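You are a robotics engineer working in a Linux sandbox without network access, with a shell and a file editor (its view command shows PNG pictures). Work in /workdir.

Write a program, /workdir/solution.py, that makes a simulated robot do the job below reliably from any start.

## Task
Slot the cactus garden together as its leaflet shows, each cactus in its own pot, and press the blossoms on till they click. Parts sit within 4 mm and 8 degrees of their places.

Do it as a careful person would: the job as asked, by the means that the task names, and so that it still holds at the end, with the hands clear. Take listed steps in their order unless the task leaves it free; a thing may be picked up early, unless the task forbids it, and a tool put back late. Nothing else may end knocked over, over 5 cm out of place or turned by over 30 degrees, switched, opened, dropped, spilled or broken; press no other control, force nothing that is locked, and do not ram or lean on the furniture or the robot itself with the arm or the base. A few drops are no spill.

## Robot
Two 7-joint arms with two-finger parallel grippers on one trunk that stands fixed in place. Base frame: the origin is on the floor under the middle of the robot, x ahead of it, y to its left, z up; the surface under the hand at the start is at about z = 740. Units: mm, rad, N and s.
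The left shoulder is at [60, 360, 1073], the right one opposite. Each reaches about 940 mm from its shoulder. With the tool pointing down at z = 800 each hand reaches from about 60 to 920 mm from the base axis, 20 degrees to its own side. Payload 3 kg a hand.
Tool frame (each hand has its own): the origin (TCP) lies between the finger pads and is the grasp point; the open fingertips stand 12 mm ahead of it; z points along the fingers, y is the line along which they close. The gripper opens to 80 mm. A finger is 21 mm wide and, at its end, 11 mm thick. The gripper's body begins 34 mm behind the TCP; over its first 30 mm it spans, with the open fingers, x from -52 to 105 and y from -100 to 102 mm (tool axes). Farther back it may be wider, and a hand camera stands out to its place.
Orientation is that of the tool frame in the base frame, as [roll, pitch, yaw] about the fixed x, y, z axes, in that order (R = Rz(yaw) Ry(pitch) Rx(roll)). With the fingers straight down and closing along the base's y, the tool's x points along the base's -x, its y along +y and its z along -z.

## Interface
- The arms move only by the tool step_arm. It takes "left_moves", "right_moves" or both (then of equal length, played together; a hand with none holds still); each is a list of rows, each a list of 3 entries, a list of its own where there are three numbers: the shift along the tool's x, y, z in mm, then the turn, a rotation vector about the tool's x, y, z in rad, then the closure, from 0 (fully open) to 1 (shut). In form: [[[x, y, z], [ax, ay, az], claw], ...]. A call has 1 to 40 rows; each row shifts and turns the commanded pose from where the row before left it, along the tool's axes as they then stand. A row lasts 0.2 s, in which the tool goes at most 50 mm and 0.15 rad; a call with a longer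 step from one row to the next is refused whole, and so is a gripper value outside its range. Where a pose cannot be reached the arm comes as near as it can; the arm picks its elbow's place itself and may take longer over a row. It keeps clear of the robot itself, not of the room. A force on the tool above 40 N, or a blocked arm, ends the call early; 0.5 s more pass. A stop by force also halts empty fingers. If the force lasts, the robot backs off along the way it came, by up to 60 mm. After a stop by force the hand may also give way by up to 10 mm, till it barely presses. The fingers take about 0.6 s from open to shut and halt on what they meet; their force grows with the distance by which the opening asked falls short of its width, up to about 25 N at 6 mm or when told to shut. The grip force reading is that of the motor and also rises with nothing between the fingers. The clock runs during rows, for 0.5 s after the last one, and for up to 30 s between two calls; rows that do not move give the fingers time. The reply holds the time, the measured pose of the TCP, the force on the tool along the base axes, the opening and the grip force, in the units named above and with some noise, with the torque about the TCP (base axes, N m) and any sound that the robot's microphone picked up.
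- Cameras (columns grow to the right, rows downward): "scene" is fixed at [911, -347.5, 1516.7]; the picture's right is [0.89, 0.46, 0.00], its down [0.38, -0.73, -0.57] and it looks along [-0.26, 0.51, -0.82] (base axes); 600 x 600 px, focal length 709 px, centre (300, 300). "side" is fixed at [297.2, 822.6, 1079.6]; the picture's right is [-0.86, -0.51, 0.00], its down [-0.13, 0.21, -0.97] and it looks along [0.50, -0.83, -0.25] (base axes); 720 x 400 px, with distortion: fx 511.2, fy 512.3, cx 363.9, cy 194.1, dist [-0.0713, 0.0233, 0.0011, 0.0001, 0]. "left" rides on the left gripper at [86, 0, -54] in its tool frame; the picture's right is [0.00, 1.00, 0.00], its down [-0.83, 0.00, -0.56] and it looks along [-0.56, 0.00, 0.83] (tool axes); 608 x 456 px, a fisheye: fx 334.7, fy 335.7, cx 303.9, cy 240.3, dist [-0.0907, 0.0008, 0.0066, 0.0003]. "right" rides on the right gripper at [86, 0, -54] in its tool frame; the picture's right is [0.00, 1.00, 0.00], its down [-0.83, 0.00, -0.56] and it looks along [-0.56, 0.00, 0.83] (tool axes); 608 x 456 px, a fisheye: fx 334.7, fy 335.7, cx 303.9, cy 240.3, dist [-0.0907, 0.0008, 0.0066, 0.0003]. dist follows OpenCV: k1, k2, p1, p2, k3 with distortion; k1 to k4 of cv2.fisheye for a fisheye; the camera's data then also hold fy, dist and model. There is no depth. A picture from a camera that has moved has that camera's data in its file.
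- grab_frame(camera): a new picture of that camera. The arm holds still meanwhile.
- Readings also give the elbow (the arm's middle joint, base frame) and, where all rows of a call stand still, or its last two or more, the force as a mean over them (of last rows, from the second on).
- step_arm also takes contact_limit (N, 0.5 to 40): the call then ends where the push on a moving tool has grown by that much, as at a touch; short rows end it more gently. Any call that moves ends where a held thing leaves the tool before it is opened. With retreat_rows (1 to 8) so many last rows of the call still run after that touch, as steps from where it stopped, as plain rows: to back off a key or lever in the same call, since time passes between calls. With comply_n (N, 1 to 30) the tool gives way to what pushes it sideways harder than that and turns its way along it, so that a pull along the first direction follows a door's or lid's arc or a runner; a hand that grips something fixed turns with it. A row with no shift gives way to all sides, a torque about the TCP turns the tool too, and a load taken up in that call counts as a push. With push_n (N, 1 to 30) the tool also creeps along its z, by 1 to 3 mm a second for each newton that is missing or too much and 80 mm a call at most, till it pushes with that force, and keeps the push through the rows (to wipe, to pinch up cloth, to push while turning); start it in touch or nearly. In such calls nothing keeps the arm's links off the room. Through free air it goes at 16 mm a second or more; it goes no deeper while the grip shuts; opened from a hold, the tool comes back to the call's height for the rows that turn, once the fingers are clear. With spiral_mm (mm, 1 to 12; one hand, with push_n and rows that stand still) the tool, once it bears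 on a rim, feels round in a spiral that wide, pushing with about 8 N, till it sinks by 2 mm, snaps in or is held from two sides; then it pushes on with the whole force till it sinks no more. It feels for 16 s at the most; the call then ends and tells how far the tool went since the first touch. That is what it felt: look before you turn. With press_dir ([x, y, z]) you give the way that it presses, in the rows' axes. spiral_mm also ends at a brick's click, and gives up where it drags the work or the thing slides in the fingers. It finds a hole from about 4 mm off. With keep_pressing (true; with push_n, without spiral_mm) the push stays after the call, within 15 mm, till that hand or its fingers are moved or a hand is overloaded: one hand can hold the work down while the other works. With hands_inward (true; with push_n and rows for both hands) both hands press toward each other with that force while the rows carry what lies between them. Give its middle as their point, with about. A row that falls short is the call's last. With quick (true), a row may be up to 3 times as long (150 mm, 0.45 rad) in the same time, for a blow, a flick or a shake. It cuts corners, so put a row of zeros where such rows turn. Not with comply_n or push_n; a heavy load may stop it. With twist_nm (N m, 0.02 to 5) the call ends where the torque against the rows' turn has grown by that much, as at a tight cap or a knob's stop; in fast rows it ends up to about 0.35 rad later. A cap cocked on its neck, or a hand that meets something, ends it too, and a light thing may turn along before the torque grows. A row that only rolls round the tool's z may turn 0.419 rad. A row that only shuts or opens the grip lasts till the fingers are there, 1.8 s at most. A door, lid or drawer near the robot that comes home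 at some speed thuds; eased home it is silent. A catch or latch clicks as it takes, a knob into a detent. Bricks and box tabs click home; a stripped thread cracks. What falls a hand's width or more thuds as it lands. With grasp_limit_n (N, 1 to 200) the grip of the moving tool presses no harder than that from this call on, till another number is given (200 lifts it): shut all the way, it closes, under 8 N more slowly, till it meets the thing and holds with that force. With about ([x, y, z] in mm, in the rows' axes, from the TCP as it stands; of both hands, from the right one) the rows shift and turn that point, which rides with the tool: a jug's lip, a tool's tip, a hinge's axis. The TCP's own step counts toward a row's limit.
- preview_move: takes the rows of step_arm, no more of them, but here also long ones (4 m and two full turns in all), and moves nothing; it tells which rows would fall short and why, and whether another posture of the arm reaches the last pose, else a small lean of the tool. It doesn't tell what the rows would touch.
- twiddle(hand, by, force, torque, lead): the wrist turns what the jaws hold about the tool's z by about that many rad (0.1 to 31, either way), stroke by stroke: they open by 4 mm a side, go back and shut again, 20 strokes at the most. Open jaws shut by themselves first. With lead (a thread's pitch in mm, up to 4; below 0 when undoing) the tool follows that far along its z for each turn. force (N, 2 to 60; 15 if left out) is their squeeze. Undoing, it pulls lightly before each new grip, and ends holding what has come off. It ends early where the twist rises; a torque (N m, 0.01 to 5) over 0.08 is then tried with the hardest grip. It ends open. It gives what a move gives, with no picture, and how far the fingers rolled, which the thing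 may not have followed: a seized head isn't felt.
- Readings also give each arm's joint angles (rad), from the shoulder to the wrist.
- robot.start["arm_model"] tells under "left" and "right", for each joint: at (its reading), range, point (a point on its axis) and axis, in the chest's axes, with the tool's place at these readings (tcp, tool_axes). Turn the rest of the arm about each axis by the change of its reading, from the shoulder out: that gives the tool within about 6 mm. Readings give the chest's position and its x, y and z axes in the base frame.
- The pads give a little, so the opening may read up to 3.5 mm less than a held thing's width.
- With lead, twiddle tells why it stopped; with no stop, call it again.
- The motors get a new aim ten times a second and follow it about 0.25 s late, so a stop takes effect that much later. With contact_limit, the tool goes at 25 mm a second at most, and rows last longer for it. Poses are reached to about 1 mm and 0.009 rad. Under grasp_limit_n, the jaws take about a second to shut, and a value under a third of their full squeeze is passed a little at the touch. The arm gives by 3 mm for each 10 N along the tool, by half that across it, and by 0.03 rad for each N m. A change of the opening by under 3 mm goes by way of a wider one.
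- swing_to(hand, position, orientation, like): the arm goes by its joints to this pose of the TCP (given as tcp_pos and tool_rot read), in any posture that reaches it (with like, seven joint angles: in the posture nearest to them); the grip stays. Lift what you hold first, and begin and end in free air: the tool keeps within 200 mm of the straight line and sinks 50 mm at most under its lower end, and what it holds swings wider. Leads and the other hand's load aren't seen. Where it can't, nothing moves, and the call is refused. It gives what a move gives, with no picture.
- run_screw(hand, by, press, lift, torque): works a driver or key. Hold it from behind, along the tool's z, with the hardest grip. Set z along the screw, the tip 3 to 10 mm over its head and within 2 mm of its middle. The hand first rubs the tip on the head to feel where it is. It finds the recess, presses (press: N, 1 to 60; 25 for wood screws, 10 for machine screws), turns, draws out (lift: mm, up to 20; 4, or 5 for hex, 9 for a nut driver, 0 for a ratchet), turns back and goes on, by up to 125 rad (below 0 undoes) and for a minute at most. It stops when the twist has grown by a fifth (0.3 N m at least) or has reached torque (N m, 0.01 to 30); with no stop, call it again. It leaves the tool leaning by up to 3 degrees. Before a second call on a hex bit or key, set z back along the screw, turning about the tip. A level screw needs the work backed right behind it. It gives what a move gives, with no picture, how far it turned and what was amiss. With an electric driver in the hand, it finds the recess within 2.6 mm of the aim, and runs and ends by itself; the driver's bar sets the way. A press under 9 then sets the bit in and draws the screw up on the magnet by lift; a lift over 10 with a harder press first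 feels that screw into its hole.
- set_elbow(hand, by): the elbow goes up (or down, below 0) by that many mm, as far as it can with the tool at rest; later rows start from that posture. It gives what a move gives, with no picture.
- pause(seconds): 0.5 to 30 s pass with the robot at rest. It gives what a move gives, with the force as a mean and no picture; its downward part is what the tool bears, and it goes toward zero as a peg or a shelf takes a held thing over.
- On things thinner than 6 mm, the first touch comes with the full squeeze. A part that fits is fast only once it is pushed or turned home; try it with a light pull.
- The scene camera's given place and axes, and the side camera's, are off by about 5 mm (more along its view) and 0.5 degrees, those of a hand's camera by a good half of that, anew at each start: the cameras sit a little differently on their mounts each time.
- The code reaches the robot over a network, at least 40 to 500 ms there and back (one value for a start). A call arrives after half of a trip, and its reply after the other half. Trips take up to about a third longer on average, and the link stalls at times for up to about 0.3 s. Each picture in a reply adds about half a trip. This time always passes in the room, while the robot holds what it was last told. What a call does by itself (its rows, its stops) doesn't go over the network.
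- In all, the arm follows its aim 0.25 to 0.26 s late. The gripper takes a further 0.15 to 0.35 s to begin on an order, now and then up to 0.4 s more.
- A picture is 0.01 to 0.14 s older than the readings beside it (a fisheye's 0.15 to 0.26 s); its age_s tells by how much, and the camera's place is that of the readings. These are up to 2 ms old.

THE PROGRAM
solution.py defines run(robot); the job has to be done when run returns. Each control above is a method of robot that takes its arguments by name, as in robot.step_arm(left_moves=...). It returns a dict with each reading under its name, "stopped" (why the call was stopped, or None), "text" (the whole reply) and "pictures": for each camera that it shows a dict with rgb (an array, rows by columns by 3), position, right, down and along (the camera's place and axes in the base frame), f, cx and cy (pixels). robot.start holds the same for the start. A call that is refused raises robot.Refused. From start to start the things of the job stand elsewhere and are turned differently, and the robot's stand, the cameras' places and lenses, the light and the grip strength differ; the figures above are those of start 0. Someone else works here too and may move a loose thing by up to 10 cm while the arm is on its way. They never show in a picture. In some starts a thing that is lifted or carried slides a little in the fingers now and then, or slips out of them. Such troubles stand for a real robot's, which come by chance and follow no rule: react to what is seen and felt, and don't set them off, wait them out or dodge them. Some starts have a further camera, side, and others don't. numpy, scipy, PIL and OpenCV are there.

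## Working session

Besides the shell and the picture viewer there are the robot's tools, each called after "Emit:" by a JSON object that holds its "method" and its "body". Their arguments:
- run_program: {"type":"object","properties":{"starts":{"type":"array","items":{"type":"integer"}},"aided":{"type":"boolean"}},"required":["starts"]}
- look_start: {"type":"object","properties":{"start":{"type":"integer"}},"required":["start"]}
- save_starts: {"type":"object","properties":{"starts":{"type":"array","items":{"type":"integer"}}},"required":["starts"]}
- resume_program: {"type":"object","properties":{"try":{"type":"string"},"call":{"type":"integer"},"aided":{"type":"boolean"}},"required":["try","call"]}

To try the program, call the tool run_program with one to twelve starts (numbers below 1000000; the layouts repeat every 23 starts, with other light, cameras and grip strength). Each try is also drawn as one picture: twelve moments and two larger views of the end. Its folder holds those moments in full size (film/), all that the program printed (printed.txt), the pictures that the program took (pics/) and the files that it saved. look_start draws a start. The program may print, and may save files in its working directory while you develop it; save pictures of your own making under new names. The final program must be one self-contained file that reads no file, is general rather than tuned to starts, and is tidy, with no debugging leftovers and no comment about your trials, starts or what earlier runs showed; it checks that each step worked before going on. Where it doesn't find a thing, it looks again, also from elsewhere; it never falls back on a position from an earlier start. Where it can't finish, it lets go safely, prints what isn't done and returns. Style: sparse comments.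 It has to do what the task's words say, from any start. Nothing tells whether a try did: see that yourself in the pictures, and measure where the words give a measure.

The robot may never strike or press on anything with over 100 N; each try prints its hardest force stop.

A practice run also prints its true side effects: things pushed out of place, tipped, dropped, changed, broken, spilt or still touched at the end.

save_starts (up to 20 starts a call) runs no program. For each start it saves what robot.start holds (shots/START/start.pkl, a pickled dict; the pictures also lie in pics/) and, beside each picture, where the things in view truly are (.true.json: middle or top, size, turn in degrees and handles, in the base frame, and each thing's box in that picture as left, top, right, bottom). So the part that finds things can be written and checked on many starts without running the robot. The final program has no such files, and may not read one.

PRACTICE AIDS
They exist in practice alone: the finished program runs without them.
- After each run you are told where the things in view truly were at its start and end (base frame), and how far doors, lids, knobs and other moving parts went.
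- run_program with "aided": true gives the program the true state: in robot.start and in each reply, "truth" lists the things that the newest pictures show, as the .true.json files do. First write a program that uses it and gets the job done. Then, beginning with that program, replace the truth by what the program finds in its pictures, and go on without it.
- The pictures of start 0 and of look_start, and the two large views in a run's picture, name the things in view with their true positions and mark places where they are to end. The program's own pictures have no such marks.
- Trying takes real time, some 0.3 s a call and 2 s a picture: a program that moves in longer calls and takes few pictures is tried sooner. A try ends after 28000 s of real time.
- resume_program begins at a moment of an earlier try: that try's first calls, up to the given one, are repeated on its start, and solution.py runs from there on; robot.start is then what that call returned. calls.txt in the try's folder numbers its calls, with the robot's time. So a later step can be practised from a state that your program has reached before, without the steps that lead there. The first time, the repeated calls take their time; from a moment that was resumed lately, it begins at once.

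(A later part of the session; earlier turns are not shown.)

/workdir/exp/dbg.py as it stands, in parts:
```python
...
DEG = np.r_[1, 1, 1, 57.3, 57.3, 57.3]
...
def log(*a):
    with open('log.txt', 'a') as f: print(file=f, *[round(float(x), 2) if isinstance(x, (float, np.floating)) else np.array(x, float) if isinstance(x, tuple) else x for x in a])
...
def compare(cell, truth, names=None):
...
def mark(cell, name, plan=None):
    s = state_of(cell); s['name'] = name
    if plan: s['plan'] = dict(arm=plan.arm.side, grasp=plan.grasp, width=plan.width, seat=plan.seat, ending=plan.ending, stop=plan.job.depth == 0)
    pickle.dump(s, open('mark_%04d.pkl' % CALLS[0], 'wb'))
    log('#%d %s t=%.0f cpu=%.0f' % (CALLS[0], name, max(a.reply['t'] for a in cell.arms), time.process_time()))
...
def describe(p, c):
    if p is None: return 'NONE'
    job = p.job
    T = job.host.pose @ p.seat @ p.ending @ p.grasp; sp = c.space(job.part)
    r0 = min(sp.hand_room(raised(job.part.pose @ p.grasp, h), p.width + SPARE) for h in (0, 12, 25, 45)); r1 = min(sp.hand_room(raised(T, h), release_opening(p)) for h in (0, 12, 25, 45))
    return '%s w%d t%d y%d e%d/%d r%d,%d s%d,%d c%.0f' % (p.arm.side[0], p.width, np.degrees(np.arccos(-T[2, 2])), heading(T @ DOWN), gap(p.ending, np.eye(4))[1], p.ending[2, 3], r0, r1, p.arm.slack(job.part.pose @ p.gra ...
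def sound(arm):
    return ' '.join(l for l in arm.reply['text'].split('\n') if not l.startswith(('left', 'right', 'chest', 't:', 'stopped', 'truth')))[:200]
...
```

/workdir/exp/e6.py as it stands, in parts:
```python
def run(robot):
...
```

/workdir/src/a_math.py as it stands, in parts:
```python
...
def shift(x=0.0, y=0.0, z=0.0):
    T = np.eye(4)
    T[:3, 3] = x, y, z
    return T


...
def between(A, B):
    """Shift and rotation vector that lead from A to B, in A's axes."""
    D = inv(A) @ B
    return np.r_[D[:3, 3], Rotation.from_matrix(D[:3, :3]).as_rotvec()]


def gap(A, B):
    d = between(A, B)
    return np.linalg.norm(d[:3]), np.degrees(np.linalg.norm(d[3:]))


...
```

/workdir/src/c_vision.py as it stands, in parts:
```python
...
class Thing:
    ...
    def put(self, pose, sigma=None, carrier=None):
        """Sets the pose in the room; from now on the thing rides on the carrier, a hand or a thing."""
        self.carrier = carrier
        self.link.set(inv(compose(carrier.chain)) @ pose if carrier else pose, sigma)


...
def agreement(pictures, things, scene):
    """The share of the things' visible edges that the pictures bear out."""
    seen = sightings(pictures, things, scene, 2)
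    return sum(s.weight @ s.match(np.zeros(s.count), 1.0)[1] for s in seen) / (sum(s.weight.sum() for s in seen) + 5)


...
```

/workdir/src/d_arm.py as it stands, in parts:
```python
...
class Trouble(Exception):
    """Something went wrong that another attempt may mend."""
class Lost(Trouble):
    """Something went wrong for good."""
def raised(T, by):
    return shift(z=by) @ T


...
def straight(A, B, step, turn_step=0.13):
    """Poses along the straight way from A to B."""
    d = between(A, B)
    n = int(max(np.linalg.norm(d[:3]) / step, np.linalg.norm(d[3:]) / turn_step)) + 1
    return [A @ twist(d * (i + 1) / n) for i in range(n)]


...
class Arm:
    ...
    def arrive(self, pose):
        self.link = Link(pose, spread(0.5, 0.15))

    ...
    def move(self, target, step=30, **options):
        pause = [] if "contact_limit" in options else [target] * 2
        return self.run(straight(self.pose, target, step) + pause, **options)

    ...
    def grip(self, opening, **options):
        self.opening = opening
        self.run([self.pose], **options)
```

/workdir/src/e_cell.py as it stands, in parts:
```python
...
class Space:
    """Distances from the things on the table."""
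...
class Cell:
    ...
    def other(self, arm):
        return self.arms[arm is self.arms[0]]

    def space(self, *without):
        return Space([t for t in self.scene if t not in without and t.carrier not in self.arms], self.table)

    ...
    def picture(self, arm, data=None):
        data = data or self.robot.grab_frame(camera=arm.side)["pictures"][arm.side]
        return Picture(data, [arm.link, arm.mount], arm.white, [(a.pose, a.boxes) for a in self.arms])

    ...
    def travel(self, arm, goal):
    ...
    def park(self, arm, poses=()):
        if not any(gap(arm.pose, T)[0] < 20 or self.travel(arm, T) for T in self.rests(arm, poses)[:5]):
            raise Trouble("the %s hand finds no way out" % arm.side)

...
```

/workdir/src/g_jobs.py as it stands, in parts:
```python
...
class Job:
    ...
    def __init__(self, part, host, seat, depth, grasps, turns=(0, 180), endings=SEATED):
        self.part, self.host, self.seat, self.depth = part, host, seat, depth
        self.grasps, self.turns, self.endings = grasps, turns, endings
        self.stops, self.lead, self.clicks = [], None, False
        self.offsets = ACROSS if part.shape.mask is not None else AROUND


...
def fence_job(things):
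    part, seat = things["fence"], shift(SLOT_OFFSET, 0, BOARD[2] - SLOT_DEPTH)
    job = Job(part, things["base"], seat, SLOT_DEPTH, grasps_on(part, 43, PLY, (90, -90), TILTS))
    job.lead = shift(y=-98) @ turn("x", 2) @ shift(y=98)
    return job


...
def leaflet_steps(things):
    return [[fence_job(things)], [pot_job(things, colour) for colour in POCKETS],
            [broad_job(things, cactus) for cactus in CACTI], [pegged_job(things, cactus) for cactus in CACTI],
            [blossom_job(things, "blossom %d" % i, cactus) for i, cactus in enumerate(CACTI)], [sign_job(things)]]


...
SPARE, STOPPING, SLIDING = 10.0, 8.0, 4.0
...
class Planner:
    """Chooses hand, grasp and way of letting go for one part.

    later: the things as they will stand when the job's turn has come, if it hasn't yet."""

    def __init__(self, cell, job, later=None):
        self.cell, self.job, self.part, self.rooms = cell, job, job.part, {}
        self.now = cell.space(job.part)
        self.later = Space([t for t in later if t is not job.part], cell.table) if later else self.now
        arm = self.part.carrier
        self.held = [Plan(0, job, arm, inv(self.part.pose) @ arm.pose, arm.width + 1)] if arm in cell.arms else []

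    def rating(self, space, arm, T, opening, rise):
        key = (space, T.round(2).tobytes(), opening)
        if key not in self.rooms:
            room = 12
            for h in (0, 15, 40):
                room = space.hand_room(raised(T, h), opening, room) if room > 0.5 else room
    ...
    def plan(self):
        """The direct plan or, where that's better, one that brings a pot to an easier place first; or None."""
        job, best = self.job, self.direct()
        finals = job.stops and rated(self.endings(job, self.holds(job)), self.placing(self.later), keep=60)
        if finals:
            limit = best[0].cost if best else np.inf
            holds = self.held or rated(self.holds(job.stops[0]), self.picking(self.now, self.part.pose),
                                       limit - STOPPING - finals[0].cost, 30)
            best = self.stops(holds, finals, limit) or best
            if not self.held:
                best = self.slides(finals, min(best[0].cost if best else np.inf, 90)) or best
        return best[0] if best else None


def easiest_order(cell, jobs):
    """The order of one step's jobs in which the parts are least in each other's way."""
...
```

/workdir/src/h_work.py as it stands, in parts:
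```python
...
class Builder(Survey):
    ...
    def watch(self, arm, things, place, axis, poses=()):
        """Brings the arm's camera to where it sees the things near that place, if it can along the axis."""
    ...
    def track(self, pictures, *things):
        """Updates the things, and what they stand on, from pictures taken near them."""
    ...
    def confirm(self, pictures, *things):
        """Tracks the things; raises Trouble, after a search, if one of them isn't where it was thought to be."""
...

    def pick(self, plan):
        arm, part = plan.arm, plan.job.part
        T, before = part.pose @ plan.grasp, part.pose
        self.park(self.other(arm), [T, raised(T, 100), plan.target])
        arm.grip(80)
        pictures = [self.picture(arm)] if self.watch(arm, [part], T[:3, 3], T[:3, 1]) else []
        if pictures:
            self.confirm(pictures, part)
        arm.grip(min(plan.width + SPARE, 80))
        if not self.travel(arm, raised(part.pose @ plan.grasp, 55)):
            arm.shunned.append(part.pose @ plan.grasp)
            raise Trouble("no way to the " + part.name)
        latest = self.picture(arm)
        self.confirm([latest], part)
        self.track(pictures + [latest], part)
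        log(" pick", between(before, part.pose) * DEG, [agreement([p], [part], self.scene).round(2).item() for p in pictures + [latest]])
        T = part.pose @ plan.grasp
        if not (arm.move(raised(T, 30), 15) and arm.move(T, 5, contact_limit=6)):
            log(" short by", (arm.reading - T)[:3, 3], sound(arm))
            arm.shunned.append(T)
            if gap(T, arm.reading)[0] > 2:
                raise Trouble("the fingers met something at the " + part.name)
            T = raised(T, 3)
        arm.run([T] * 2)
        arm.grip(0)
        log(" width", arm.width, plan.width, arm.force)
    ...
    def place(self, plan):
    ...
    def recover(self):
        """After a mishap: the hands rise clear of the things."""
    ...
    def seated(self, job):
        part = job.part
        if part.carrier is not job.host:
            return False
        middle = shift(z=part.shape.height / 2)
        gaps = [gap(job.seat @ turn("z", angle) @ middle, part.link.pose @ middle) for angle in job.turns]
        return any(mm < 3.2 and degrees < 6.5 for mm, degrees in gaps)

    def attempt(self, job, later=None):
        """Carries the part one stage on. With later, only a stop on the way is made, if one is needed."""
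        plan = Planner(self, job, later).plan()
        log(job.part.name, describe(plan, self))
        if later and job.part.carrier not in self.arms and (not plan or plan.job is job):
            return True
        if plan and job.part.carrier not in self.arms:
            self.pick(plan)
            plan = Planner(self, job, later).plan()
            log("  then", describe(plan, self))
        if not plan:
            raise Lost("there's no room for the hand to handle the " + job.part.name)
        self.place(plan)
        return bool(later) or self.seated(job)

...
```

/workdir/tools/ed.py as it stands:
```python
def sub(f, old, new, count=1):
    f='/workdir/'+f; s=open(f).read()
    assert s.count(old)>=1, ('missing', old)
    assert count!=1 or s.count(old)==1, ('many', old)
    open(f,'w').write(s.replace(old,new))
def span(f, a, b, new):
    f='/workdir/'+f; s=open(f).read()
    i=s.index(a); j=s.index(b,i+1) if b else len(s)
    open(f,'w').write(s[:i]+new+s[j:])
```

```bash
cd /workdir; cat src/c_vision.py src/f_survey.py
```

```text
# ---------------------------------------------------------------- finding things in pictures


def spread(mm, degrees):
    return np.r_[np.ones(3) * mm, np.radians(np.ones(3) * degrees)]


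class Link:
    """An uncertain pose: the estimate, and the prior's mean and deviation along its own axes."""

    def __init__(self, pose, sigma):
        self.set(pose, sigma)

    def set(self, pose, sigma=None):
        self.pose, self.mean = pose.copy(), pose.copy()
        if sigma is not None:
            self.sigma = sigma


def compose(chain):
    T = np.eye(4)
    for link in chain:
        T = T @ link.pose
    return T


class Thing:
    def __init__(self, name, shape, pose=None):
        self.name, self.shape, self.carrier = name, shape, None
        self.link = Link(np.eye(4) if pose is None else pose, spread(3, 3))

    @property
    def chain(self):
        return (self.carrier.chain if self.carrier else []) + [self.link]

    @property
    def pose(self):
        return compose(self.chain)

    def put(self, pose, sigma=None, carrier=None):
        """Sets the pose in the room; from now on the thing rides on the carrier, a hand or a thing."""
        self.carrier = carrier
        self.link.set(inv(compose(carrier.chain)) @ pose if carrier else pose, sigma)


def ancestors(thing):
    return [thing] + (ancestors(thing.carrier) if isinstance(thing.carrier, Thing) else [])


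def white_point(rgb):
    """Chroma and brightness of the grey things that fill most of a picture."""
    pixels = rgb[::3, ::3].reshape(-1, 3).astype(float)
    pixels = pixels[(pixels.min(1) > 50) & (pixels.max(1) < 245)]
    logs = np.log(pixels + 4)
    chroma, centre = logs[:, (0, 2)] - logs[:, 1:2], np.zeros(2)
    for radius in np.repeat([0.25, 0.15, 0.1, 0.07, 0.05], 4):
        near = np.linalg.norm(chroma - centre, axis=1) < radius
        centre = chroma[near].mean(0)
    return centre, np.median(pixels[near].mean(1))


class Picture:
    def __init__(self, data, chain, white, hands):
        self.chain, self.hands, self.data = chain, hands, data
        self.rgb = cv2.GaussianBlur(data["rgb"].astype(np.float32), (0, 0), 0.6)
        logs = np.log(self.rgb + 4)
        self.chroma = logs[..., (0, 2)] - logs[..., 1:2] - white[0].astype(np.float32)
        self.light = np.log((self.rgb.max(2) + self.rgb.mean(2) + 2) / (2 * np.float32(white[1])))
        self.maps = {}

    @property
    def pose(self):
        return compose(self.chain)

    def likeness(self, colour):
        """How much each pixel is like the colour, from 0 to 255."""
        if colour not in self.maps:
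            red, blue, dim, bright = list(COLOURS.values())[colour]
            centre = np.float32([red, blue])
            size = np.linalg.norm(centre)
            off = self.chroma - centre
            along = off @ unit(centre)
            across = (off ** 2).sum(2) - along ** 2
            along = np.where(along > 0, along / (0.06 + 0.5 * size), along / (0.05 + 0.25 * size))
            beyond = np.maximum(0, np.maximum(np.log(dim) - self.light, self.light - np.log(bright)))
            cost = along ** 2 + across / (0.05 + 0.13 * size) ** 2 + (beyond / 0.15) ** 2
            self.maps[colour] = np.rint(255 * np.exp(-cost / 2)).astype(np.uint8)
        return self.maps[colour]

    def project(self, points):
        """Pixels of points in the camera's frame, and which of them are in the picture."""
        d, (k1, k2, k3, k4) = self.data, map(float, self.data["dist"])
        r = np.hypot(points[..., 0], points[..., 1]) + 1e-9
        angle = np.arctan2(r, points[..., 2])
        a = np.minimum(angle, 1.4) ** 2
        scale = angle * (1 + a * (k1 + a * (k2 + a * (k3 + a * k4)))) / r
        u, v = points[..., 0] * scale * d["f"] + d["cx"], points[..., 1] * scale * d["fy"] + d["cy"]
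        rows, columns = self.light.shape
        return np.stack([u, v], -1), (angle < 1.02) & (u > 4) & (v > 4) & (u < columns - 5) & (v < rows - 5)


def hidden(eye, points, hands, things, own=None):
    """Which world points lie behind a hand or one of the things, seen from the eye."""
    blocked = np.zeros(len(points), bool)
    solids = [(pose, boxes, None) for pose, boxes in hands]
    for pose, boxes, thing in solids + [(t.pose, t.shape.boxes, t) for t in things]:
        flat = thing is not None and thing.shape.mask is not None
        if thing is not None and thing is own and not flat:
            continue
        back = inv(pose)
        start = act(back, points)
        rays = act(back, eye) - start + 1e-9
        margin = np.array([-1.5, 1.5] if thing is None else [0, 0])[:, None, None]
        cuts = (boxes[:, :, None] + margin - start) / rays
        near, far = cuts.min(1).max(-1), cuts.max(1).min(-1)
        near = np.maximum(near, 0.6 / np.linalg.norm(rays, axis=1))
        hit = ((near < far) & (far < 1)).any(0)
        if flat and hit.any():
            along = np.linspace(near[0, hit], far[0, hit], 12)[..., None]
            depth = thing.shape.covers(start[hit] + along * rays[hit])
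            hit[hit] = (depth > (0.5 if thing is own else -0.7)).any(0)
        blocked |= hit
    return blocked


def sample(image, uv):
    uv = uv.astype(np.float32)
    return cv2.remap(image, uv[..., 0], uv[..., 1], cv2.INTER_LINEAR, borderMode=cv2.BORDER_REPLICATE)


def colour_match(pictures, shape, poses, most=200):
    """How well the pictures show the shape's colours, for each of many poses."""
    total, count = np.zeros(len(poses)), np.zeros(len(poses))
    stride = len(shape.skin) // most + 1
    skin = shape.skin[np.random.default_rng(0).permutation(len(shape.skin))[::stride]].astype(np.float32)
    for picture in pictures:
        local = (inv(picture.pose) @ poses).astype(np.float32)
        turned = local[:, :3, :3].transpose(0, 2, 1)
        points = skin[:, :3] @ turned + local[:, None, :3, 3]
        towards = unit((turned @ -local[:, :3, 3:])[..., 0])
        uv, seen = picture.project(points)
        weight = seen * np.clip(3 * towards @ skin[:, 3:6].T - 0.3, 0, 1) * skin[:, 7] * stride
        for colour in np.unique(skin[:, 6]):
            of = skin[:, 6] == colour
            total += (sample(picture.likeness(int(colour)), uv[:, of]) * weight[:, of]).sum(1) / 255
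        count += weight.clip(0).sum(1)
    return total / (count + 0.3)


def brighter(pictures, inside, outside, poses):
    """How much brighter the inside points look than their partners, for each of many poses."""
    total, count = np.zeros(len(poses)), np.zeros(len(poses))
    for picture in pictures:
        local = inv(picture.pose) @ poses
        (a, seen), (b, _) = (picture.project(points @ local[:, :3, :3].transpose(0, 2, 1) + local[:, None, :3, 3])
                             for points in (inside, outside))
        total += (seen * np.clip(sample(picture.light, a) - sample(picture.light, b), -0.3, 0.3)).sum(1)
        count += seen.sum(1)
    return total / (count + len(inside) / 2) / 0.3


def taken(things, shape, poses):
    """For each of many poses, whether the shape's middle would lie in one of the things."""
    inside, middles = np.zeros(len(poses), bool), poses[:, :3] @ (0, 0, shape.height / 2, 1)
    for thing in things:
        local, boxes = act(inv(thing.pose), middles)[:, None], thing.shape.boxes
        inside |= ((local > boxes[:, 0] - (4, 4, 0)) & (local < boxes[:, 1] + (4, 4, 0))).all(2).any(1)
    return inside


def search(pictures, shape, centre, extent, rest, others, keep=4):
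    """Free places round the centre where the shape, resting like rest, best matches the colours."""
    def poses(places):
        T = np.tile(np.eye(4), (len(places), 1, 1))
        T[:, :3, :3] = Rotation.from_euler("z", places[:, 2:]).as_matrix()
        T[:, :2, 3] = places[:, :2]
        return centre @ T @ rest

    rng = np.random.default_rng(0)
    limits = np.array([*extent, np.pi])
    places = rng.uniform(-limits, limits, (int(np.clip(np.prod(extent) / 5, 3000, 24000)), 3))
    score = colour_match(pictures, shape, poses(places), 30)
    for count, brood, stride in ((6 * keep, 60, (9, 9, 0.3)), (3 * keep, 60, (4, 4, 0.12)),
                                 (2 * keep, 60, (2, 2, 0.05)), (keep, 1, (0, 0, 0))):
        chosen, score = [], score - taken(others, shape, poses(places))
        for i in np.argsort(-score)[:2000]:
            if len(chosen) < count and all(np.hypot(*(places[i] - c)[:2]) > 22 for c in chosen):
                chosen.append(places[i])
        noise = rng.normal(size=(len(chosen), brood, 3)) * stride
        noise[:, 0] = 0
        places = (np.array(chosen)[:, None] + noise).reshape(-1, 3)
        score = colour_match(pictures, shape, poses(places))
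    return list(zip(poses(places), score))


class Sighting:
    """A thing's predicted edges in one picture, and the picture's edges beside each of them."""

    def __init__(self, picture, thing, scene, reach):
        self.picture, self.thing = picture, thing
        edges = thing.shape.edges
        camera = picture.pose
        local = inv(camera) @ thing.pose
        points = act(local, edges[:, :3])
        facing = -(edges[:, 6:12].reshape(-1, 2, 3) @ local[:3, :3].T * unit(points)[:, None]).sum(-1)
        uv, seen = picture.project(points)
        slope = np.stack([picture.project(points + 0.01 * e)[0] - uv for e in np.eye(3)], -1) / 0.01
        tangent = np.einsum("nij,nj->ni", slope, edges[:, 3:6] @ local[:3, :3].T)
        length = np.linalg.norm(tangent, axis=1)
        hole = edges[:, 13] == COLOUR["hole"]
        outline = (facing.max(1) > 0) & (facing.min(1) < 0)
        seen &= np.where(edges[:, 14], outline, np.where(hole, facing[:, 0], facing.max(1)) > 0.08) & (length > 0.4)
        seen[seen] = ~hidden(camera[:3, 3], act(camera, points[seen]), picture.hands, scene, thing)
        self.count = seen.sum()
        if not self.count:
            return
        self.edges, self.uv, facing, hole = edges[seen], uv[seen], facing[seen], hole[seen]
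        tangent = unit(tangent[seen])
        self.normal = tangent[:, ::-1] * (1, -1)
        self.points = act(camera, points[seen])
        self.gradient = np.einsum("ni,nij->nj", self.normal, slope[seen]) @ camera[:3, :3].T
        self.weight = np.minimum(1, length[seen] * thing.shape.step / 4)

        offsets = np.arange(-reach - 2, reach + 2.1, 0.5)
        line = self.uv[:, None] + offsets[:, None] * self.normal[:, None]
        profile = sum(sample(picture.rgb, line + k * tangent[:, None]) for k in (-1, 0, 1)) / 3
        change = profile[:, 4:-2] - profile[:, 2:-4]
        strength = np.linalg.norm(change, axis=2)
        before, here, after = strength[:, :-2], strength[:, 1:-1], strength[:, 2:]
        contrast = here / (profile[:, 4:-4].mean(2) + 25)
        self.offsets = offsets[4:-4]
        self.found = self.offsets + 0.25 * (after - before) / np.maximum(2 * here - before - after, 1e-6)
        cue, cues = np.zeros(here.shape), np.zeros((self.count, 1))
        for side, part in ((0, slice(7, -1)), (1, slice(1, -7))):
            for colour in np.unique(self.edges[:, 12 + side]).astype(int):
                of = (self.edges[:, 12 + side] == colour) & (facing[:, side] > 0.15)
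                if colour < COLOUR["hole"] and of.any():
                    cue[of] += sample(picture.likeness(colour), line[of][:, part]) / 255
                    cues[of] += 1
        cue = np.where(cues > 0, cue / np.maximum(cues, 1), 0.5)
        darker = np.where(hole[:, None] & (change[:, 1:-1].sum(2) < 0), 0.05, 1)
        peak = (here >= before) & (here > after)
        self.merit = peak * contrast ** 2 / (contrast ** 2 + 0.07 ** 2) * (0.25 + 0.75 * cue) * darker

    def jacobian(self, link):
        J = np.zeros((self.count, 6))
        for sign, chain in ((1, self.thing.chain), (-1, self.picture.chain)):
            if link in chain:
                frame = compose(chain[:chain.index(link) + 1])
                g = self.gradient @ frame[:3, :3]
                J += sign * np.c_[g, np.cross(act(inv(frame), self.points), g)]
        return J

    def match(self, expected, tolerance):
        value = self.merit * np.exp(-0.5 * np.minimum(((self.found - expected[:, None]) / tolerance) ** 2, 60))
        best = np.arange(self.count), value.argmax(1)
        return np.where(value[best] > 0, self.found[best], expected), value[best]


def sightings(pictures, things, scene, reach):
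    found = [Sighting(p, t, scene, reach) for p in pictures for t in things]
    return [s for s in found if s.count >= 4]


def align(pictures, things, scene, link, sigma, reach=14):
    """Coarse search for one link's pose, within about twice sigma."""
    seen = sightings(pictures, things, scene, reach)
    if not seen:
        return
    J = np.vstack([s.jacobian(link) for s in seen])
    merit = np.vstack([s.merit * s.weight[:, None] for s in seen]).astype(np.float32)
    keep = slice(None, None, len(J) // 500 + 1)
    J, merit = J[keep], merit[keep]
    rng = np.random.default_rng(0)
    tries = rng.normal(size=(3000, 6)) * sigma
    tries[0] = 0
    for blur, stride in ((3.5, 0.3), (2.5, 0.15), (2.0, 0.07), (1.5, 0.0)):
        kernel = np.exp(-0.5 * (np.arange(-8, 9) / blur) ** 2)
        padded = np.pad(merit, ((0, 0), (9, 9)))
        table = np.max([np.roll(padded, k - 8, 1) * w for k, w in enumerate(kernel)], 0)
        cells = np.rint((tries @ J.T + reach) * 2 + 9).clip(0, table.shape[1] - 1).astype(int)
        score = table[np.arange(len(J)), cells].mean(1) - 0.002 * ((tries / sigma) ** 2).sum(1)
        best = tries[np.argsort(-score)[:30]]
        tries = np.vstack([best, np.repeat(best, 40, 0) + rng.normal(size=(1200, 6)) * sigma * stride])
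    link.pose = link.pose @ twist(best[0])


def refine(pictures, things, scene, links, reaches=(5, 3, 2)):
    """Least-squares fit of the links to the pictures' edges; returns their remaining deviations."""
    stiffness = np.concatenate([link.sigma for link in links]) ** -2.0
    H = np.diag(stiffness)
    for reach in reaches:
        seen = sightings(pictures, things, scene, reach)
        rows = [np.hstack([s.jacobian(link) for link in links]) for s in seen]
        prior = np.concatenate([between(link.pose, link.mean) for link in links])
        step = np.zeros(len(prior))
        for tolerance in np.geomspace(reach / 2, max(0.7, reach / 4), 4):
            H, b = np.diag(stiffness), stiffness * prior
            for s, J in zip(seen, rows):
                found, value = s.match(J @ step, tolerance)
                weighted = J.T * (s.weight * value)
                H += weighted @ J
                b = b + weighted @ found
            step = np.linalg.solve(H, b)
        for link, d in zip(links, step.reshape(-1, 6)):
            link.pose = link.pose @ twist(d)
    return np.sqrt(np.diag(np.linalg.inv(H))).reshape(-1, 6)


def agreement(pictures, things, scene):
    """The share of the things' visible edges that the pictures bear out."""
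    seen = sightings(pictures, things, scene, 2)
    return sum(s.weight @ s.match(np.zeros(s.count), 1.0)[1] for s in seen) / (sum(s.weight.sum() for s in seen) + 5)


def line_up(pictures, things, scene, link, wide):
    """Fits the link near its prior and, if that fits clearly better, up to about twice wide from there."""
    pose, mean, results = link.pose, link.mean, []
    for far in (False, True):
        link.pose, link.mean = pose, mean
        if far:
            align(pictures, things, scene, link, wide, 30)
            link.set(link.pose)
        align(pictures, things, scene, link, link.sigma * 0.7)
        refine(pictures, things, scene, [link], (4, 2))
        results.append((agreement(pictures, things, scene) - 0.04 * far, link.pose, link.mean))
    if results[1][0] > results[0][0]: log("  wide", things[0].name, results[0][0], results[1][0] + 0.04, between(pose, results[1][1]) * DEG)
    _, link.pose, link.mean = max(results, key=lambda r: r[0])


class Survey(Cell):
    # target (back, out), azimuth (outward), elevation, distance
    VIEWS = [((0, 40), -70, 55, 270), ((0, 0), -115, 62, 260), ((0, 40), 0, 78, 250),
             ((10, 110), -15, 38, 310), ((60, 200), 45, 58, 290), ((110, 270), 5, 72, 290),
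             ((0, 120), 75, 45, 290)]

    def find_board(self):
        board = Thing("base", board_shape())
        pictures = [self.picture(a, self.robot.start["pictures"][a.side]) for a in self.arms]
        for attempt in range(4):
            if self.find(pictures, board, shift(650), (280, 550), np.eye(4), np.r_[8, 8, 3, STANDING[3:]]):
                break
            pictures = []
            for arm in self.arms:
                arm.move(shift(480 + 40 * attempt, arm.sign * (330 - 50 * attempt), 1100) @ DOWN)
                pictures.append(self.picture(arm))
        else:
            raise Trouble("the garden base is not to be seen")
        if board.pose[:2, 0] @ board.pose[:2, 3] < 0:
            board.link.set(board.pose @ turn("z", 180))
        self.find_leaflets(pictures, board)
        return board

    def find_leaflets(self, pictures, board):
        """The leaflets stand in a row behind the base, with the wall right behind them."""
        along, up = spaced(-200, 200, 16), spaced(20, 130, 8)
        inside, outside = (np.vstack([lattice([d], along, [0]), lattice(up, [d - 210, 210 - d], [0])]) for d in (4, -5))
        garden, lean = shift(*board.pose[:2, 3], self.table + 4) @ turn("z", heading(board.pose)), turn("y", -60)
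        rows = np.array([garden @ turn("z", a) @ shift(x) for a, x in lattice(spaced(-8, 8, 0.7), spaced(110, 190, 2))])
        row = rows[brighter(pictures, inside[:len(along)], outside[:len(along)], rows @ lean).argmax()]
        offsets = spaced(-800, 800, 3)
        poses = np.array([row @ shift(y=y) @ lean for y in offsets])
        score = brighter(pictures, inside, outside, poses)
        for i in range(2):
            best = score.argmax()
            log("leaflet", poses[best][:3, 3], heading(row), score[best])
            self.things["leaflet %d" % i] = Thing("leaflet", leaflet_shape(), poses[best])
            score[np.abs(offsets - offsets[best]) < 420] = -1
        self.wall = row @ shift(195)
        far = max((self.things["leaflet %d" % i].pose for i in range(2)), key=lambda T: gap(T, garden)[0])
        self.things["other kit"] = Thing("other kit", neighbour_shape(), far @ inv(lean) @ shift(z=-4))
        if gap(far, garden)[0] < 520:
            del self.things["other kit"]

    def survey(self):
        board, pictures = self.find_board(), []
        for arm in self.arms:
            self.park(self.other(arm))
            for (back, out), azimuth, elevation, distance in self.VIEWS:
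                target = act(board.pose, np.array([back, out * arm.sign, 16]))
                pictures += self.look(arm, target, heading(board.pose) + azimuth * arm.sign, elevation, distance)
        self.calibrate(pictures, board)
        self.find_leaflets(pictures, board)
        self.find_kit(pictures)
        self.fit(pictures, [t for t in self.scene if len(t.shape.edges)], mounts=True)
        self.table = board.pose[2, 3]
        for arm in self.arms:
            arm.mount.set(arm.mount.pose)
        for name, thing in self.things.items():
            rack = self.things.get(RACKS.get(name.split()[0])) if name not in BLOCKS else None
            thing.put(thing.pose, PLAY if rack else AT_REST, rack)
        return pictures

    def calibrate(self, pictures, board):
        """Finds how the cameras sit on the hands, from the base seen in many ways."""
        board.link.sigma = np.r_[10, 10, 2, np.radians([0.1, 0.1, 5])]
        board.link.set(shift(*board.pose[:2, 3], TABLE) @ turn("z", heading(board.pose)))
        for wide in (spread(6, 0.5), spread(2, 0.2)):
            for picture in pictures:
                hand = picture.chain[0]
                hand.pose = hand.mean
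                align([picture], [board], self.scene, hand, wide, 30)
            self.fit(pictures, [board], mounts=True)
        self.table = board.pose[2, 3]
        turned = self.try_places(pictures, board, [board.pose, board.pose @ turn("z", 180)], STANDING)
        board.link.set(turned[0][1])

    def find_kit(self, pictures):
        def locate(name, shape, centre, extent, height=0, **options):
            thing = Thing(name, shape)
            for side in (0, 0.6, -0.6, None):
                if self.find(pictures, thing, centre, extent, shift(z=height), **options):
                    return thing.pose
                if side is not None:
                    pictures.extend(self.overview(act(centre, side * extent[1] * Y)))
            raise Lost("the %s is not to be found" % name)

        garden = self.things["base"].pose
        racks = {name: locate(name, block_shape(*size), garden, (190, 400)) for name, size in BLOCKS.items()}
        locate("fence", plate_shape("fence", "white", 10), racks["fence block"], (5, 5), 6, sigma=LEANING)
        for kind, cactus in itertools.product(("broad", "pegged"), CACTI):
            name = kind + " " + cactus
            locate(name, plate_shape(name, cactus, 24), racks[kind + " rack"], (110, 60), 4, sigma=LEANING)
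        locate("sign", plate_shape("sign", "yellow", 10), racks["broad rack"], (110, 60), 12, sigma=LEANING)
        for i in range(3):
            locate("blossom %d" % i, blossom_shape(), racks["pegged rack"], (90, 70), 22, turns=(0, 30))
        for colour in POCKETS:
            locate(colour + " pot", pot_shape(colour), garden @ shift(50), (220, 450), turns=(0, 90))
```

```bash
cd /workdir; cat exp/dbg.py exp/e6.py exp/e8.py; cat tools/ed.py tools/lg.sh tools/plans.py tools/offline.py tools/show.py
```

```text
import pickle, time, os, traceback
np.set_printoptions(precision=2, suppress=True, linewidth=200)
DEG = np.r_[1, 1, 1, 57.3, 57.3, 57.3]
CALLS = [0]
def log(*a):
    with open('log.txt', 'a') as f: print(file=f, *[round(float(x), 2) if isinstance(x, (float, np.floating)) else np.array(x, float) if isinstance(x, tuple) else x for x in a])
TRUE = {'base': 'garden base', 'fence': 'picket fence', 'sign': 'yellow sign'}
def true_name(n):
    if n.startswith(('broad', 'pegged')) and 'rack' not in n: return n + ' cactus half'
    if n.startswith('blossom'): return 'pink blossom'
    return TRUE.get(n, n)
def compare(cell, truth, names=None):
    if not truth: return
    out = []
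    for t in cell.scene:
        c = [x for x in truth if x['name'] == true_name(t.name)]
        if not c or names and t.name not in names: continue
        h = t.shape.boxes[:, 1, 2].max()
        p = act(t.pose, np.array([0, 0, h / 2]))
        x = min(c, key=lambda x: np.linalg.norm(p - x['centre']))
        m = 60 if 'blossom' in t.name else 180
        out.append('%s %s %.1f%s' % (t.name, np.round(p - x['centre'], 1), (heading(t.pose) - x['yaw'] - 90 + m / 2) % m - m / 2, ' tilt %d' % x['tilt'] if x['tilt'] else ''))
    log('; '.join(out))
_shapes = {}
def shape_for(n):
    if n.startswith(('blossom', 'leaflet')): n = n.split()[0]
    if n not in _shapes:
        _shapes[n] = (board_shape() if n == 'base' else neighbour_shape() if n == 'other kit' else leaflet_shape() if n == 'leaflet' else block_shape(36, 230, 16) if n == 'fence block'
            else block_shape(210, 80, 22) if n == 'broad rack' else block_shape(170, 116, 22) if n == 'pegged rack'
            else plate_shape(n, 'white', 10) if n == 'fence' else plate_shape(n, 'yellow', 10) if n == 'sign' else blossom_shape() if n == 'blossom'
            else pot_shape(n.split()[0]) if n.endswith('pot') else plate_shape(n, n.split()[1], 24))
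    return _shapes[n]
def link_state(l): return (l.pose, l.mean, l.sigma)
def link_from(s):
    l = Link(s[1], s[2]); l.pose = s[0]; return l
def state_of(cell):
    key = {id(t): n for n, t in cell.things.items()}
    key.update({id(a): a.side for a in cell.arms})
    return dict(things={n: (link_state(t.link), key.get(id(t.carrier))) for n, t in cell.things.items()},
                arms=[dict(link=link_state(a.link), slip=link_state(a.slip), mount=link_state(a.mount), opening=a.opening, held=key.get(id(a.held)),
                           reply={k: v for k, v in a.reply.items() if k != 'pictures'}) for a in cell.arms],
                table=cell.table, wall=cell.wall, call=CALLS[0])
def restore(cell, s):
    cell.things = {n: Thing('leaflet' if n.startswith('leaflet') else n, shape_for(n)) for n in s['things']}
    by = dict(cell.things, left=cell.arms[0], right=cell.arms[1])
    for n, (l, c) in s['things'].items():
        cell.things[n].link, cell.things[n].carrier = link_from(l), by.get(c)
    for a, d in zip(cell.arms, s['arms']):
        a.link, a.slip, a.mount, a.opening, a.held, a.reply = link_from(d['link']), link_from(d['slip']), link_from(d['mount']), d['opening'], by.get(d['held']), d['reply']
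    cell.table, cell.wall = s['table'], s['wall']
def mark(cell, name, plan=None):
    s = state_of(cell); s['name'] = name
    if plan: s['plan'] = dict(arm=plan.arm.side, grasp=plan.grasp, width=plan.width, seat=plan.seat, ending=plan.ending, stop=plan.job.depth == 0)
    pickle.dump(s, open('mark_%04d.pkl' % CALLS[0], 'wb'))
    log('#%d %s t=%.0f cpu=%.0f' % (CALLS[0], name, max(a.reply['t'] for a in cell.arms), time.process_time()))
def keep(cell, pictures):
    s = state_of(cell)
    s['pics'] = [dict(data={k: v for k, v in p.data.items()}, hand=link_state(p.chain[0]), now=any(p.chain[0] is a.link for a in cell.arms), arm=int(p.chain[1] is cell.arms[1].mount), hands=p.hands) for p in pictures]
    pickle.dump(s, open('fit_%04d.pkl' % CALLS[0], 'wb'))
class Counted:
    def __init__(s, robot, start=None):
        s.robot, s.Refused, s.start, s.last, s.truth = robot, robot.Refused, start or robot.start, None, robot.start.get('truth')
        s.seen = {}
        pickle.dump(s.start, open('start.pkl', 'wb'))
    def __getattr__(s, name):
        def call(**k):
            CALLS[0] += 1
            s.last = r = getattr(s.robot, name)(**k)
            s.truth = r.get('truth') or s.truth
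            for t in r.get('truth') or []:
                key = t['name']
                if key == 'pink blossom': continue
                old = s.seen.get(key)
                if old is None or np.linalg.norm(np.array(old['centre']) - t['centre']) > 3 or abs(old['tilt'] - t['tilt']) > 5:
                    s.seen[key] = t
                    with open('moves.txt', 'a') as f: f.write('%d %s %s yaw %s tilt %s%s\n' % (CALLS[0], key, t['centre'], t['yaw'], t['tilt'], '' if old else ' FIRST'))
            with open('replies.txt', 'a') as f:
                rows = k.get('left_moves') or k.get('right_moves') or []
                f.write('%d %s %s n=%d %s\n   %s\n' % (CALLS[0], name, 'L' if 'left_moves' in k else 'R' if 'right_moves' in k else '', len(rows), {a: b for a, b in k.items() if 'moves' not in a}, r['text'].replace('\n', ' | ')))
            return r
        return call
def resumed(robot, folder, call, cls=None):
    start = pickle.load(open('/workdir/runs/%s/start.pkl' % folder, 'rb'))
    cell = (cls or Builder)(Counted(robot, start))
    f = '/workdir/runs/%s/mark_%04d.pkl' % (folder, call)
    s = pickle.load(open(f if os.path.exists(f) else f.replace('mark_', 'fit_'), 'rb'))
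    restore(cell, s); CALLS[0] = call
    return cell, s
def plan_from(cell, job, s):
    p = s['plan']
    return Plan(0, job, cell.arms[p['arm'] == 'right'], p['grasp'], p['width'], p['seat'], p['ending'])
def describe(p, c):
    if p is None: return 'NONE'
    job = p.job
    T = job.host.pose @ p.seat @ p.ending @ p.grasp; sp = c.space(job.part)
    r0 = min(sp.hand_room(raised(job.part.pose @ p.grasp, h), p.width + SPARE) for h in (0, 12, 25, 45)); r1 = min(sp.hand_room(raised(T, h), release_opening(p)) for h in (0, 12, 25, 45))
    return '%s w%d t%d y%d e%d/%d r%d,%d s%d,%d c%.0f' % (p.arm.side[0], p.width, np.degrees(np.arccos(-T[2, 2])), heading(T @ DOWN), gap(p.ending, np.eye(4))[1], p.ending[2, 3], r0, r1, p.arm.slack(job.part.pose @ p.grasp), p.arm.slack(T), p.cost) + (' SLIDE %s' % (inv(job.host.pose) @ job.part.pose - job.seat)[:2, 3].round().astype(int).__neg__() if not p.width else ' @%s/%d' % (job.seat[:2, 3].astype(int), heading(job.seat)) if job.depth == 0 else '')
def sound(arm):
    return ' '.join(l for l in arm.reply['text'].split('\n') if not l.startswith(('left', 'right', 'chest', 't:', 'stopped', 'truth')))[:200]
def DEBUG_APART(arm, target):
    import gc
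    cell = [o for o in gc.get_objects() if isinstance(o, Cell)][0]
    a, b, o = arm.angles, arm.joints.posture(target), cell.other(arm).spheres()
    return np.array([apart(arm.joints.spheres(a + f * (b - a)), o) for f in np.linspace(0, 1, 6)]).round(), np.degrees(b).round()
def run(robot):
    import resource
    c = Builder(Counted(robot))
    try:
        keep(c, c.survey())
        compare(c, robot.start.get('truth'))
        mark(c, 'surveyed')
        c.build()
        print('ALL DONE')
    except Exception as e:
        log(traceback.format_exc()); print('FAILED', repr(e)[:200])
    print('calls', CALLS[0], 'rss', resource.getrusage(0).ru_maxrss // 1000, 'cpu', round(time.process_time()))
def run(robot):
    c = Builder(Counted(robot)); a = c.arms[0]
    def pot():
        a.robot.grab_frame(camera='scene'); r = a.robot.grab_frame(camera='left')
        t = c.robot.seen['orange pot'] if not [t for t in r['truth'] if t['name'] == 'orange pot'] else [t for t in r['truth'] if t['name'] == 'orange pot'][0]
        return np.array(t['centre']), t['yaw'], t['tilt']
    a.grip(0); sign = -1
    for name, R, push, off, vel in (('vertical', np.eye(4), 3, 0, 4), ('vertical', np.eye(4), 6, 0, 4), ('roll20', turn('x', 20), 3, 0, 4), ('roll20', turn('x', 20), 3, 0, 4),
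                               ('pitch30', turn('y', -30), 3, 0, 4), ('pitch30', turn('y', -30), 3, 0, 4), ('pitch30 off', turn('y', -30), 2, -10, 4), ('across', turn('y', -30) @ turn('z', 90), 3, 0, 4), ('across', turn('y', -30) @ turn('z', 90), 1.5, 0, 2)):
        p, yaw, tilt = pot()
        O = R @ DOWN
        corners = act(O, lattice((-9, 9), (-9, 9), [12])); low = corners[corners[:, 2] < corners[:, 2].min() + 0.5].mean(0)
        T = shift(*(p + (off, 0, 16) - low)) @ O
        if not a.slack(raised(T, 70)) or not a.swing(raised(T, 70)): continue
        a.move(raised(T, 8)); a.move(raised(T, -6), 1.5, contact_limit=2)
        z = a.reading[2, 3] - T[2, 3]; start = a.reading
        a.run([a.pose] * 2 + straight(a.pose, shift(0, 50 * sign) @ a.pose, vel), push_n=push, press_dir=(-a.pose[2, :3]).tolist())
        f = a.force; end = a.reading; txt = sound(a)
        a.arrive(a.reading); a.move(raised(a.pose, 60))
        q, yaw2, tilt2 = pot()
        log(name, push, 'touch', z, 'hand', (end - start)[:3, 3], 'pot', q - p, yaw2 - yaw, tilt2, 'f', f, txt)
        sign = -1 if q[1] > 200 else 1
def sub(f, old, new, count=1):
    f='/workdir/'+f; s=open(f).read()
    assert s.count(old)>=1, ('missing', old)
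    assert count!=1 or s.count(old)==1, ('many', old)
    open(f,'w').write(s.replace(old,new))
def span(f, a, b, new):
    f='/workdir/'+f; s=open(f).read()
    i=s.index(a); j=s.index(b,i+1) if b else len(s)
    open(f,'w').write(s[:i]+new+s[j:])
#!/bin/bash
# condensed log
for r in "$@"; do echo "== $r"; grep -v -E '^(leaflet|base \[|  File|    |Traceback|  agree|$| slip|#.*hover)' /workdir/runs/$r/log.txt | cut -c1-${W:-170}; done
exec(open('/workdir/tools/offline.py').read())
def log(*a): pass
def simulate(c, only_pots=False, thresh=9):
    th=c.things; groups=leaflet_steps(th); out=[]; worst=0
    f=th['fence']
    def rooms(d): return min(map(int,d.split(' r')[1].split()[0].split(','))) if d!='NONE' else -9
    worst=30
    for j in [groups[1][i] for i in (0,2,1,0,2,1)]:
        for k in range(3):
            later=[t for t in c.scene if t is not f and not (t.carrier is th['base'] and t.name.endswith('pot'))]+[Thing('f',f.shape,th['base'].pose@groups[0][0].seat)]
            p=Planner(c,j,later).plan()
            if not p or p.job.depth: break
            d=describe(p,c); worst=min(worst,rooms(d))
            out.append('PRE '+p.job.part.name[0]+': '+d); p.job.part.put(p.job.host.pose@p.seat,carrier=th['base'] if p.width else None)
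    for g in groups[:2] if only_pots else groups:
        for j in easiest_order(c,g):
            for k in range(4):
                p=Planner(c,j).plan(); d=describe(p,c); worst=min(worst,rooms(d))
                if not p or p.job is not j or rooms(d)<5: out.append(j.part.name+': '+d)
                j.part.put(j.host.pose@(p.seat if p else j.seat))
                if not p or p.job is j: break
    return worst,out
if __name__=='__main__':
    for n in map(int,sys.argv[2:]):
        c=fake_cell(n); t0=time.time()
        w,out=simulate(c,sys.argv[1]=='pots')
        print(n,'%.0fs'%(time.time()-t0),'W',w,' | '.join(out),flush=True)
exec(open('/workdir/tools/dev.py').read())
def fake_cell(n, cls=None):
    c=(cls or Builder)(Fake(f'/workdir/shots/{n}/start.pkl')); T={}
    for t in truth(n): T.setdefault(t['name'],[]).append(t)
    def P(t):
        lean=t['tilt']
        return shift(*t['centre'])@turn('z',t['yaw']+90)@turn('y',lean if 'pegged tall' in t['name'] else 0)@shift(z=-t['size'][2]/2)
    for name in ['base','fence','sign']+[k+' '+x for k in ('broad','pegged') for x in CACTI]+[x+' pot' for x in POCKETS]:
        if true_name(name) in T: c.things[name]=Thing(name,shape_for(name),P(T[true_name(name)][0]))
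        else: print('missing',name)
    sh=blossom_shape()
    for i,t in enumerate(T['pink blossom']): c.things['blossom %d'%i]=Thing('blossom %d'%i,sh,P(t)@turn('z',-90))
    c.things['fence block']=Thing('fence block',shape_for('fence block'),c.things['fence'].pose@shift(z=-6))
    c.things['broad rack']=Thing('broad rack',shape_for('broad rack'),c.things['broad paddle'].pose@shift(-25,0,-4))
    c.things['pegged rack']=Thing('pegged rack',shape_for('pegged rack'),c.things['pegged paddle'].pose@turn('z',-90)@shift(-50,0,-4))
    pics=[c.picture(a,c.robot.start['pictures'][a.side]) for a in c.arms]
    c.find_leaflets(pics,c.things['base'])
    if n!=10:
        y=max(t.pose[1,3] for t in c.scene if t.name=='leaflet'); y=min((-15,35,85,135),key=lambda a:abs(a-y))
        for i in range(2): c.things['leaflet %d'%i].put(shift(851,y-640*i,744)@turn('y',-60))
        c.wall=shift(1046,0,744); c.things['other kit'].put(shift(851,y-640,740))
    return c
exec(open('/workdir/tools/dev.py').read())
# show.py folder call names(comma) scale [crop radius]
c,pics=load_fit(sys.argv[1],int(sys.argv[2]))
things=[c.things[n] for n in sys.argv[3].split(',')]
sc=float(sys.argv[4]) if len(sys.argv)>4 else 1.5
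ims=[]
for p in pics:
    crop=None
    if len(sys.argv)>5:
        r=int(sys.argv[5]); z=float(sys.argv[6]) if len(sys.argv)>6 else 10
        uv=p.project(act(inv(p.pose)@things[0].pose,np.array([[0,0,z]])))[0][0]
        crop=(max(0,uv[0]-r),max(0,uv[1]-r),max(0,uv[0]-r)+2*r,max(0,uv[1]-r)+2*r)
    ims.append(overlay(p,things,c.scene,sc,crop,gain=1.3))
mont(ims,2,1,'/workdir/v/a.png')
```

```bash
cd /workdir; cat > /tmp/p.py <<'EOF'
exec(open('/workdir/tools/ed.py').read())
span('src/h_work.py','    def pick(self, plan):','        if not (arm.move(raised(T, 30), 15)','''    def approach(self, plan, opening):
        """Brings the hand over the part, looking at it on the way. Returns the hand's pose on the part."""
        arm, part = plan.arm, plan.job.part
        T, before = part.pose @ plan.grasp, part.pose
        self.park(self.other(arm), [T, raised(T, 100), plan.target])
        arm.grip(80)
        pictures = [self.picture(arm)] if self.watch(arm, [part], T[:3, 3], T[:3, 1]) else []
        if pictures:
            self.confirm(pictures, part)
        arm.grip(opening)
        if not self.travel(arm, raised(part.pose @ plan.grasp, 55)):
            arm.shunned.append(part.pose @ plan.grasp)
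            raise Trouble("no way to the " + part.name)
        latest = self.picture(arm)
        self.confirm([latest], part)
        self.track(pictures + [latest], part)
        log(" pick", between(before, part.pose) * DEG, [agreement([p], [part], self.scene).round(2).item() for p in pictures + [latest]])
        return part.pose @ plan.grasp

    def slide(self, plan):
        """Draws a pot along the table with the fingertips pressed on its soil."""
        arm, part = plan.arm, plan.job.part
        T = self.approach(plan, 0)
        arm.move(raised(T, 8), 15, contact_limit=6) and arm.move(raised(T, -6), 1.5, contact_limit=3)
        log(" touch", (arm.reading - T)[:3, 3])
        if gap(T, arm.reading)[0] > 4:
            arm.shunned.append(T)
            raise Trouble("the fingers missed the top of the " + part.name)
        start = arm.pose
        end = shift(*(plan.target - T)[:2, 3]) @ start
        arm.run([start] * 2 + straight(start, end, 4), push_n=4, press_dir=(-start[2, :3]).tolist())
        arm.arrive(arm.reading)
        part.put(shift(*(arm.pose - start)[:2, 3]) @ part.pose)
        arm.move(raised(arm.pose, 55), 10)
        before = part.pose
        self.confirm([self.picture(arm)], part)
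        log(" slid", between(before, part.pose) * DEG, sound(arm))

    def pick(self, plan):
        arm, part = plan.arm, plan.job.part
        T = self.approach(plan, min(plan.width + SPARE, 80))
''')
span('src/h_work.py','    def attempt(self, job, later=None):',None,'''    def advance(self, job, early):
        """Takes the part one stage on; if it's early, only towards a better grasp. Returns whether there was one."""
        plan = Planner(self, job, early).plan()
        log(job.part.name, describe(plan, self))
        if job.part.carrier not in self.arms:
            if not plan or early and plan.job is job:
                return False
            if not plan.width:
                job.slides -= 1
                self.slide(plan)
                return True
            self.pick(plan)
            plan = Planner(self, job, early).plan()
            log("  then", describe(plan, self))
        if not plan:
            raise Lost("there's no room to put down the " + job.part.name)
        self.place(plan)
        return True

    def install(self, job, early=False):
        """Works on the job till it's done or there's no way on."""
        for _ in range(10):
            try:
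                if self.seated(job) or not self.advance(job, early):
                    return
            except Lost:
                raise
            except Trouble as trouble:
                print("Trying again:", trouble); log("TROUBLE", trouble)
                mark(self, "trouble")
                self.recover()
        raise Lost("too many tries with the " + job.part.name)

    def build(self):
        steps = leaflet_steps(self.things)
        for job in 2 * sorted(steps[1], key=lambda job: job.seat[1, 3] == 0):
            self.install(job, early=True)
        for jobs in steps:
            for job in 2 * easiest_order(self, jobs):
                if self.seated(job): continue
                self.install(job)
                compare(self, self.robot.truth, [job.part.name, 'base'])
                mark(self, job.part.name + ' done')
            if not all(map(self.seated, jobs)):
                raise Lost("there's no room for the hands")
        for arm in self.arms:
            self.park(arm)
''')
sub('src/g_jobs.py','''    later: the things as they will stand when the job's turn has come, if it hasn't yet."""

    def __init__(self, cell, job, later=None):
        self.cell, self.job, self.part, self.rooms = cell, job, job.part, {}
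        self.now = cell.space(job.part)
        self.later = Space([t for t in later if t is not job.part], cell.table) if later else self.now
''','''    early: the part is a pot, and the fence has yet to be put in before it."""

    def __init__(self, cell, job, early=False):
        self.cell, self.job, self.part, self.rooms = cell, job, job.part, {}
        self.now = self.later = cell.space(job.part)
        if early:
            fence = fence_job(cell.things)
            staying = [t for t in cell.scene if t not in (job.part, fence.part) and t.carrier is not fence.host]
            self.later = Space(staying + [Thing("fence", fence.part.shape, fence.host.pose @ fence.seat)], cell.table)
''')
sub('src/g_jobs.py','self.stops, self.lead, self.clicks = [], None, False','self.stops, self.slides, self.lead, self.clicks = [], 3, None, False')
sub('src/g_jobs.py','''            if not self.held:
                best = self.slides''','''            if job.slides and not self.held:
                best = self.slides''')
sub('tools/plans.py','p=Planner(c,j,later).plan()','p=Planner(c,j,True).plan()')
EOF
python3 /tmp/p.py && tools/build.sh exp/dbg.py exp/e6.py; cat tools/dev.py
```

```text
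1795 solution.py
import sys, json, glob, pickle, time
sys.path.insert(0,'/workdir/tools')
import numpy as np, cv2
np.set_printoptions(precision=2, suppress=True, linewidth=200)
for f in sorted(glob.glob('/workdir/src/*.py')):
    exec(compile(open(f).read(), f, 'exec'))
from mont import mont
import cam as camtool
from truth import truth
def cam_pose(d):
    T=np.eye(4); T[:3,:4]=np.column_stack([d['right'],d['down'],d['along'],d['position']])
    u,_,v=np.linalg.svd(T[:3,:3]); T[:3,:3]=u@v
    return T
def overlay(pic, things, scene, scale=3, crop=None, gain=1.5, reach=3):
    im=np.clip(pic.data['rgb'][:,:,::-1].astype(np.float32)*gain,0,255).astype(np.uint8)
    im=cv2.resize(im,None,fx=scale,fy=scale,interpolation=cv2.INTER_CUBIC)
    alluv=[]
    for s in sightings([pic],things,scene,reach):
        f,v=s.match(np.zeros(s.count),1.0)
        alluv.append(s.uv)
        for uv,val in zip(s.uv,v):
            c=(0,255,0) if val>0.35 else (0,255,255) if val>0.12 else (0,0,255)
            cv2.circle(im,tuple(np.rint(((uv+0.5)*scale-0.5)*16).astype(int)),16 if scale>1.5 else 8,c,-1,cv2.LINE_AA,4)
    if crop=='auto' and alluv:
        a=np.vstack(alluv); crop=(max(0,int(a[:,0].min())-15),max(0,int(a[:,1].min())-15),int(a[:,0].max())+15,int(a[:,1].max())+15)
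    if crop and crop!='auto': im=im[int(crop[1]*scale):int(crop[3]*scale),int(crop[0]*scale):int(crop[2]*scale)]
    return im
exec(open('/workdir/exp/dbg.py').read())
class Fake:
    Refused=Exception
    def __init__(s,f):
        s.start=pickle.load(open(f,'rb')); s.start.setdefault('arm_model',pickle.load(open('/workdir/runs/017_start0/start.pkl','rb'))['arm_model'])
def load_fit(folder, call):
    c=Builder(Fake(f'/workdir/runs/{folder}/start.pkl'))
    s=pickle.load(open(f'/workdir/runs/{folder}/fit_{call:04d}.pkl','rb')); restore(c,s)
    pics=[Picture(p['data'],[c.arms[p['arm']].link if p['now'] else link_from(p['hand']),c.arms[p['arm']].mount],c.arms[p['arm']].white,p['hands']) for p in s['pics']]
    return c,pics
def load_mark(folder, call):
    c=Builder(Fake(f'/workdir/runs/{folder}/start.pkl'))
    s=pickle.load(open(f'/workdir/runs/{folder}/mark_{call:04d}.pkl','rb')); restore(c,s)
    return c,s
```

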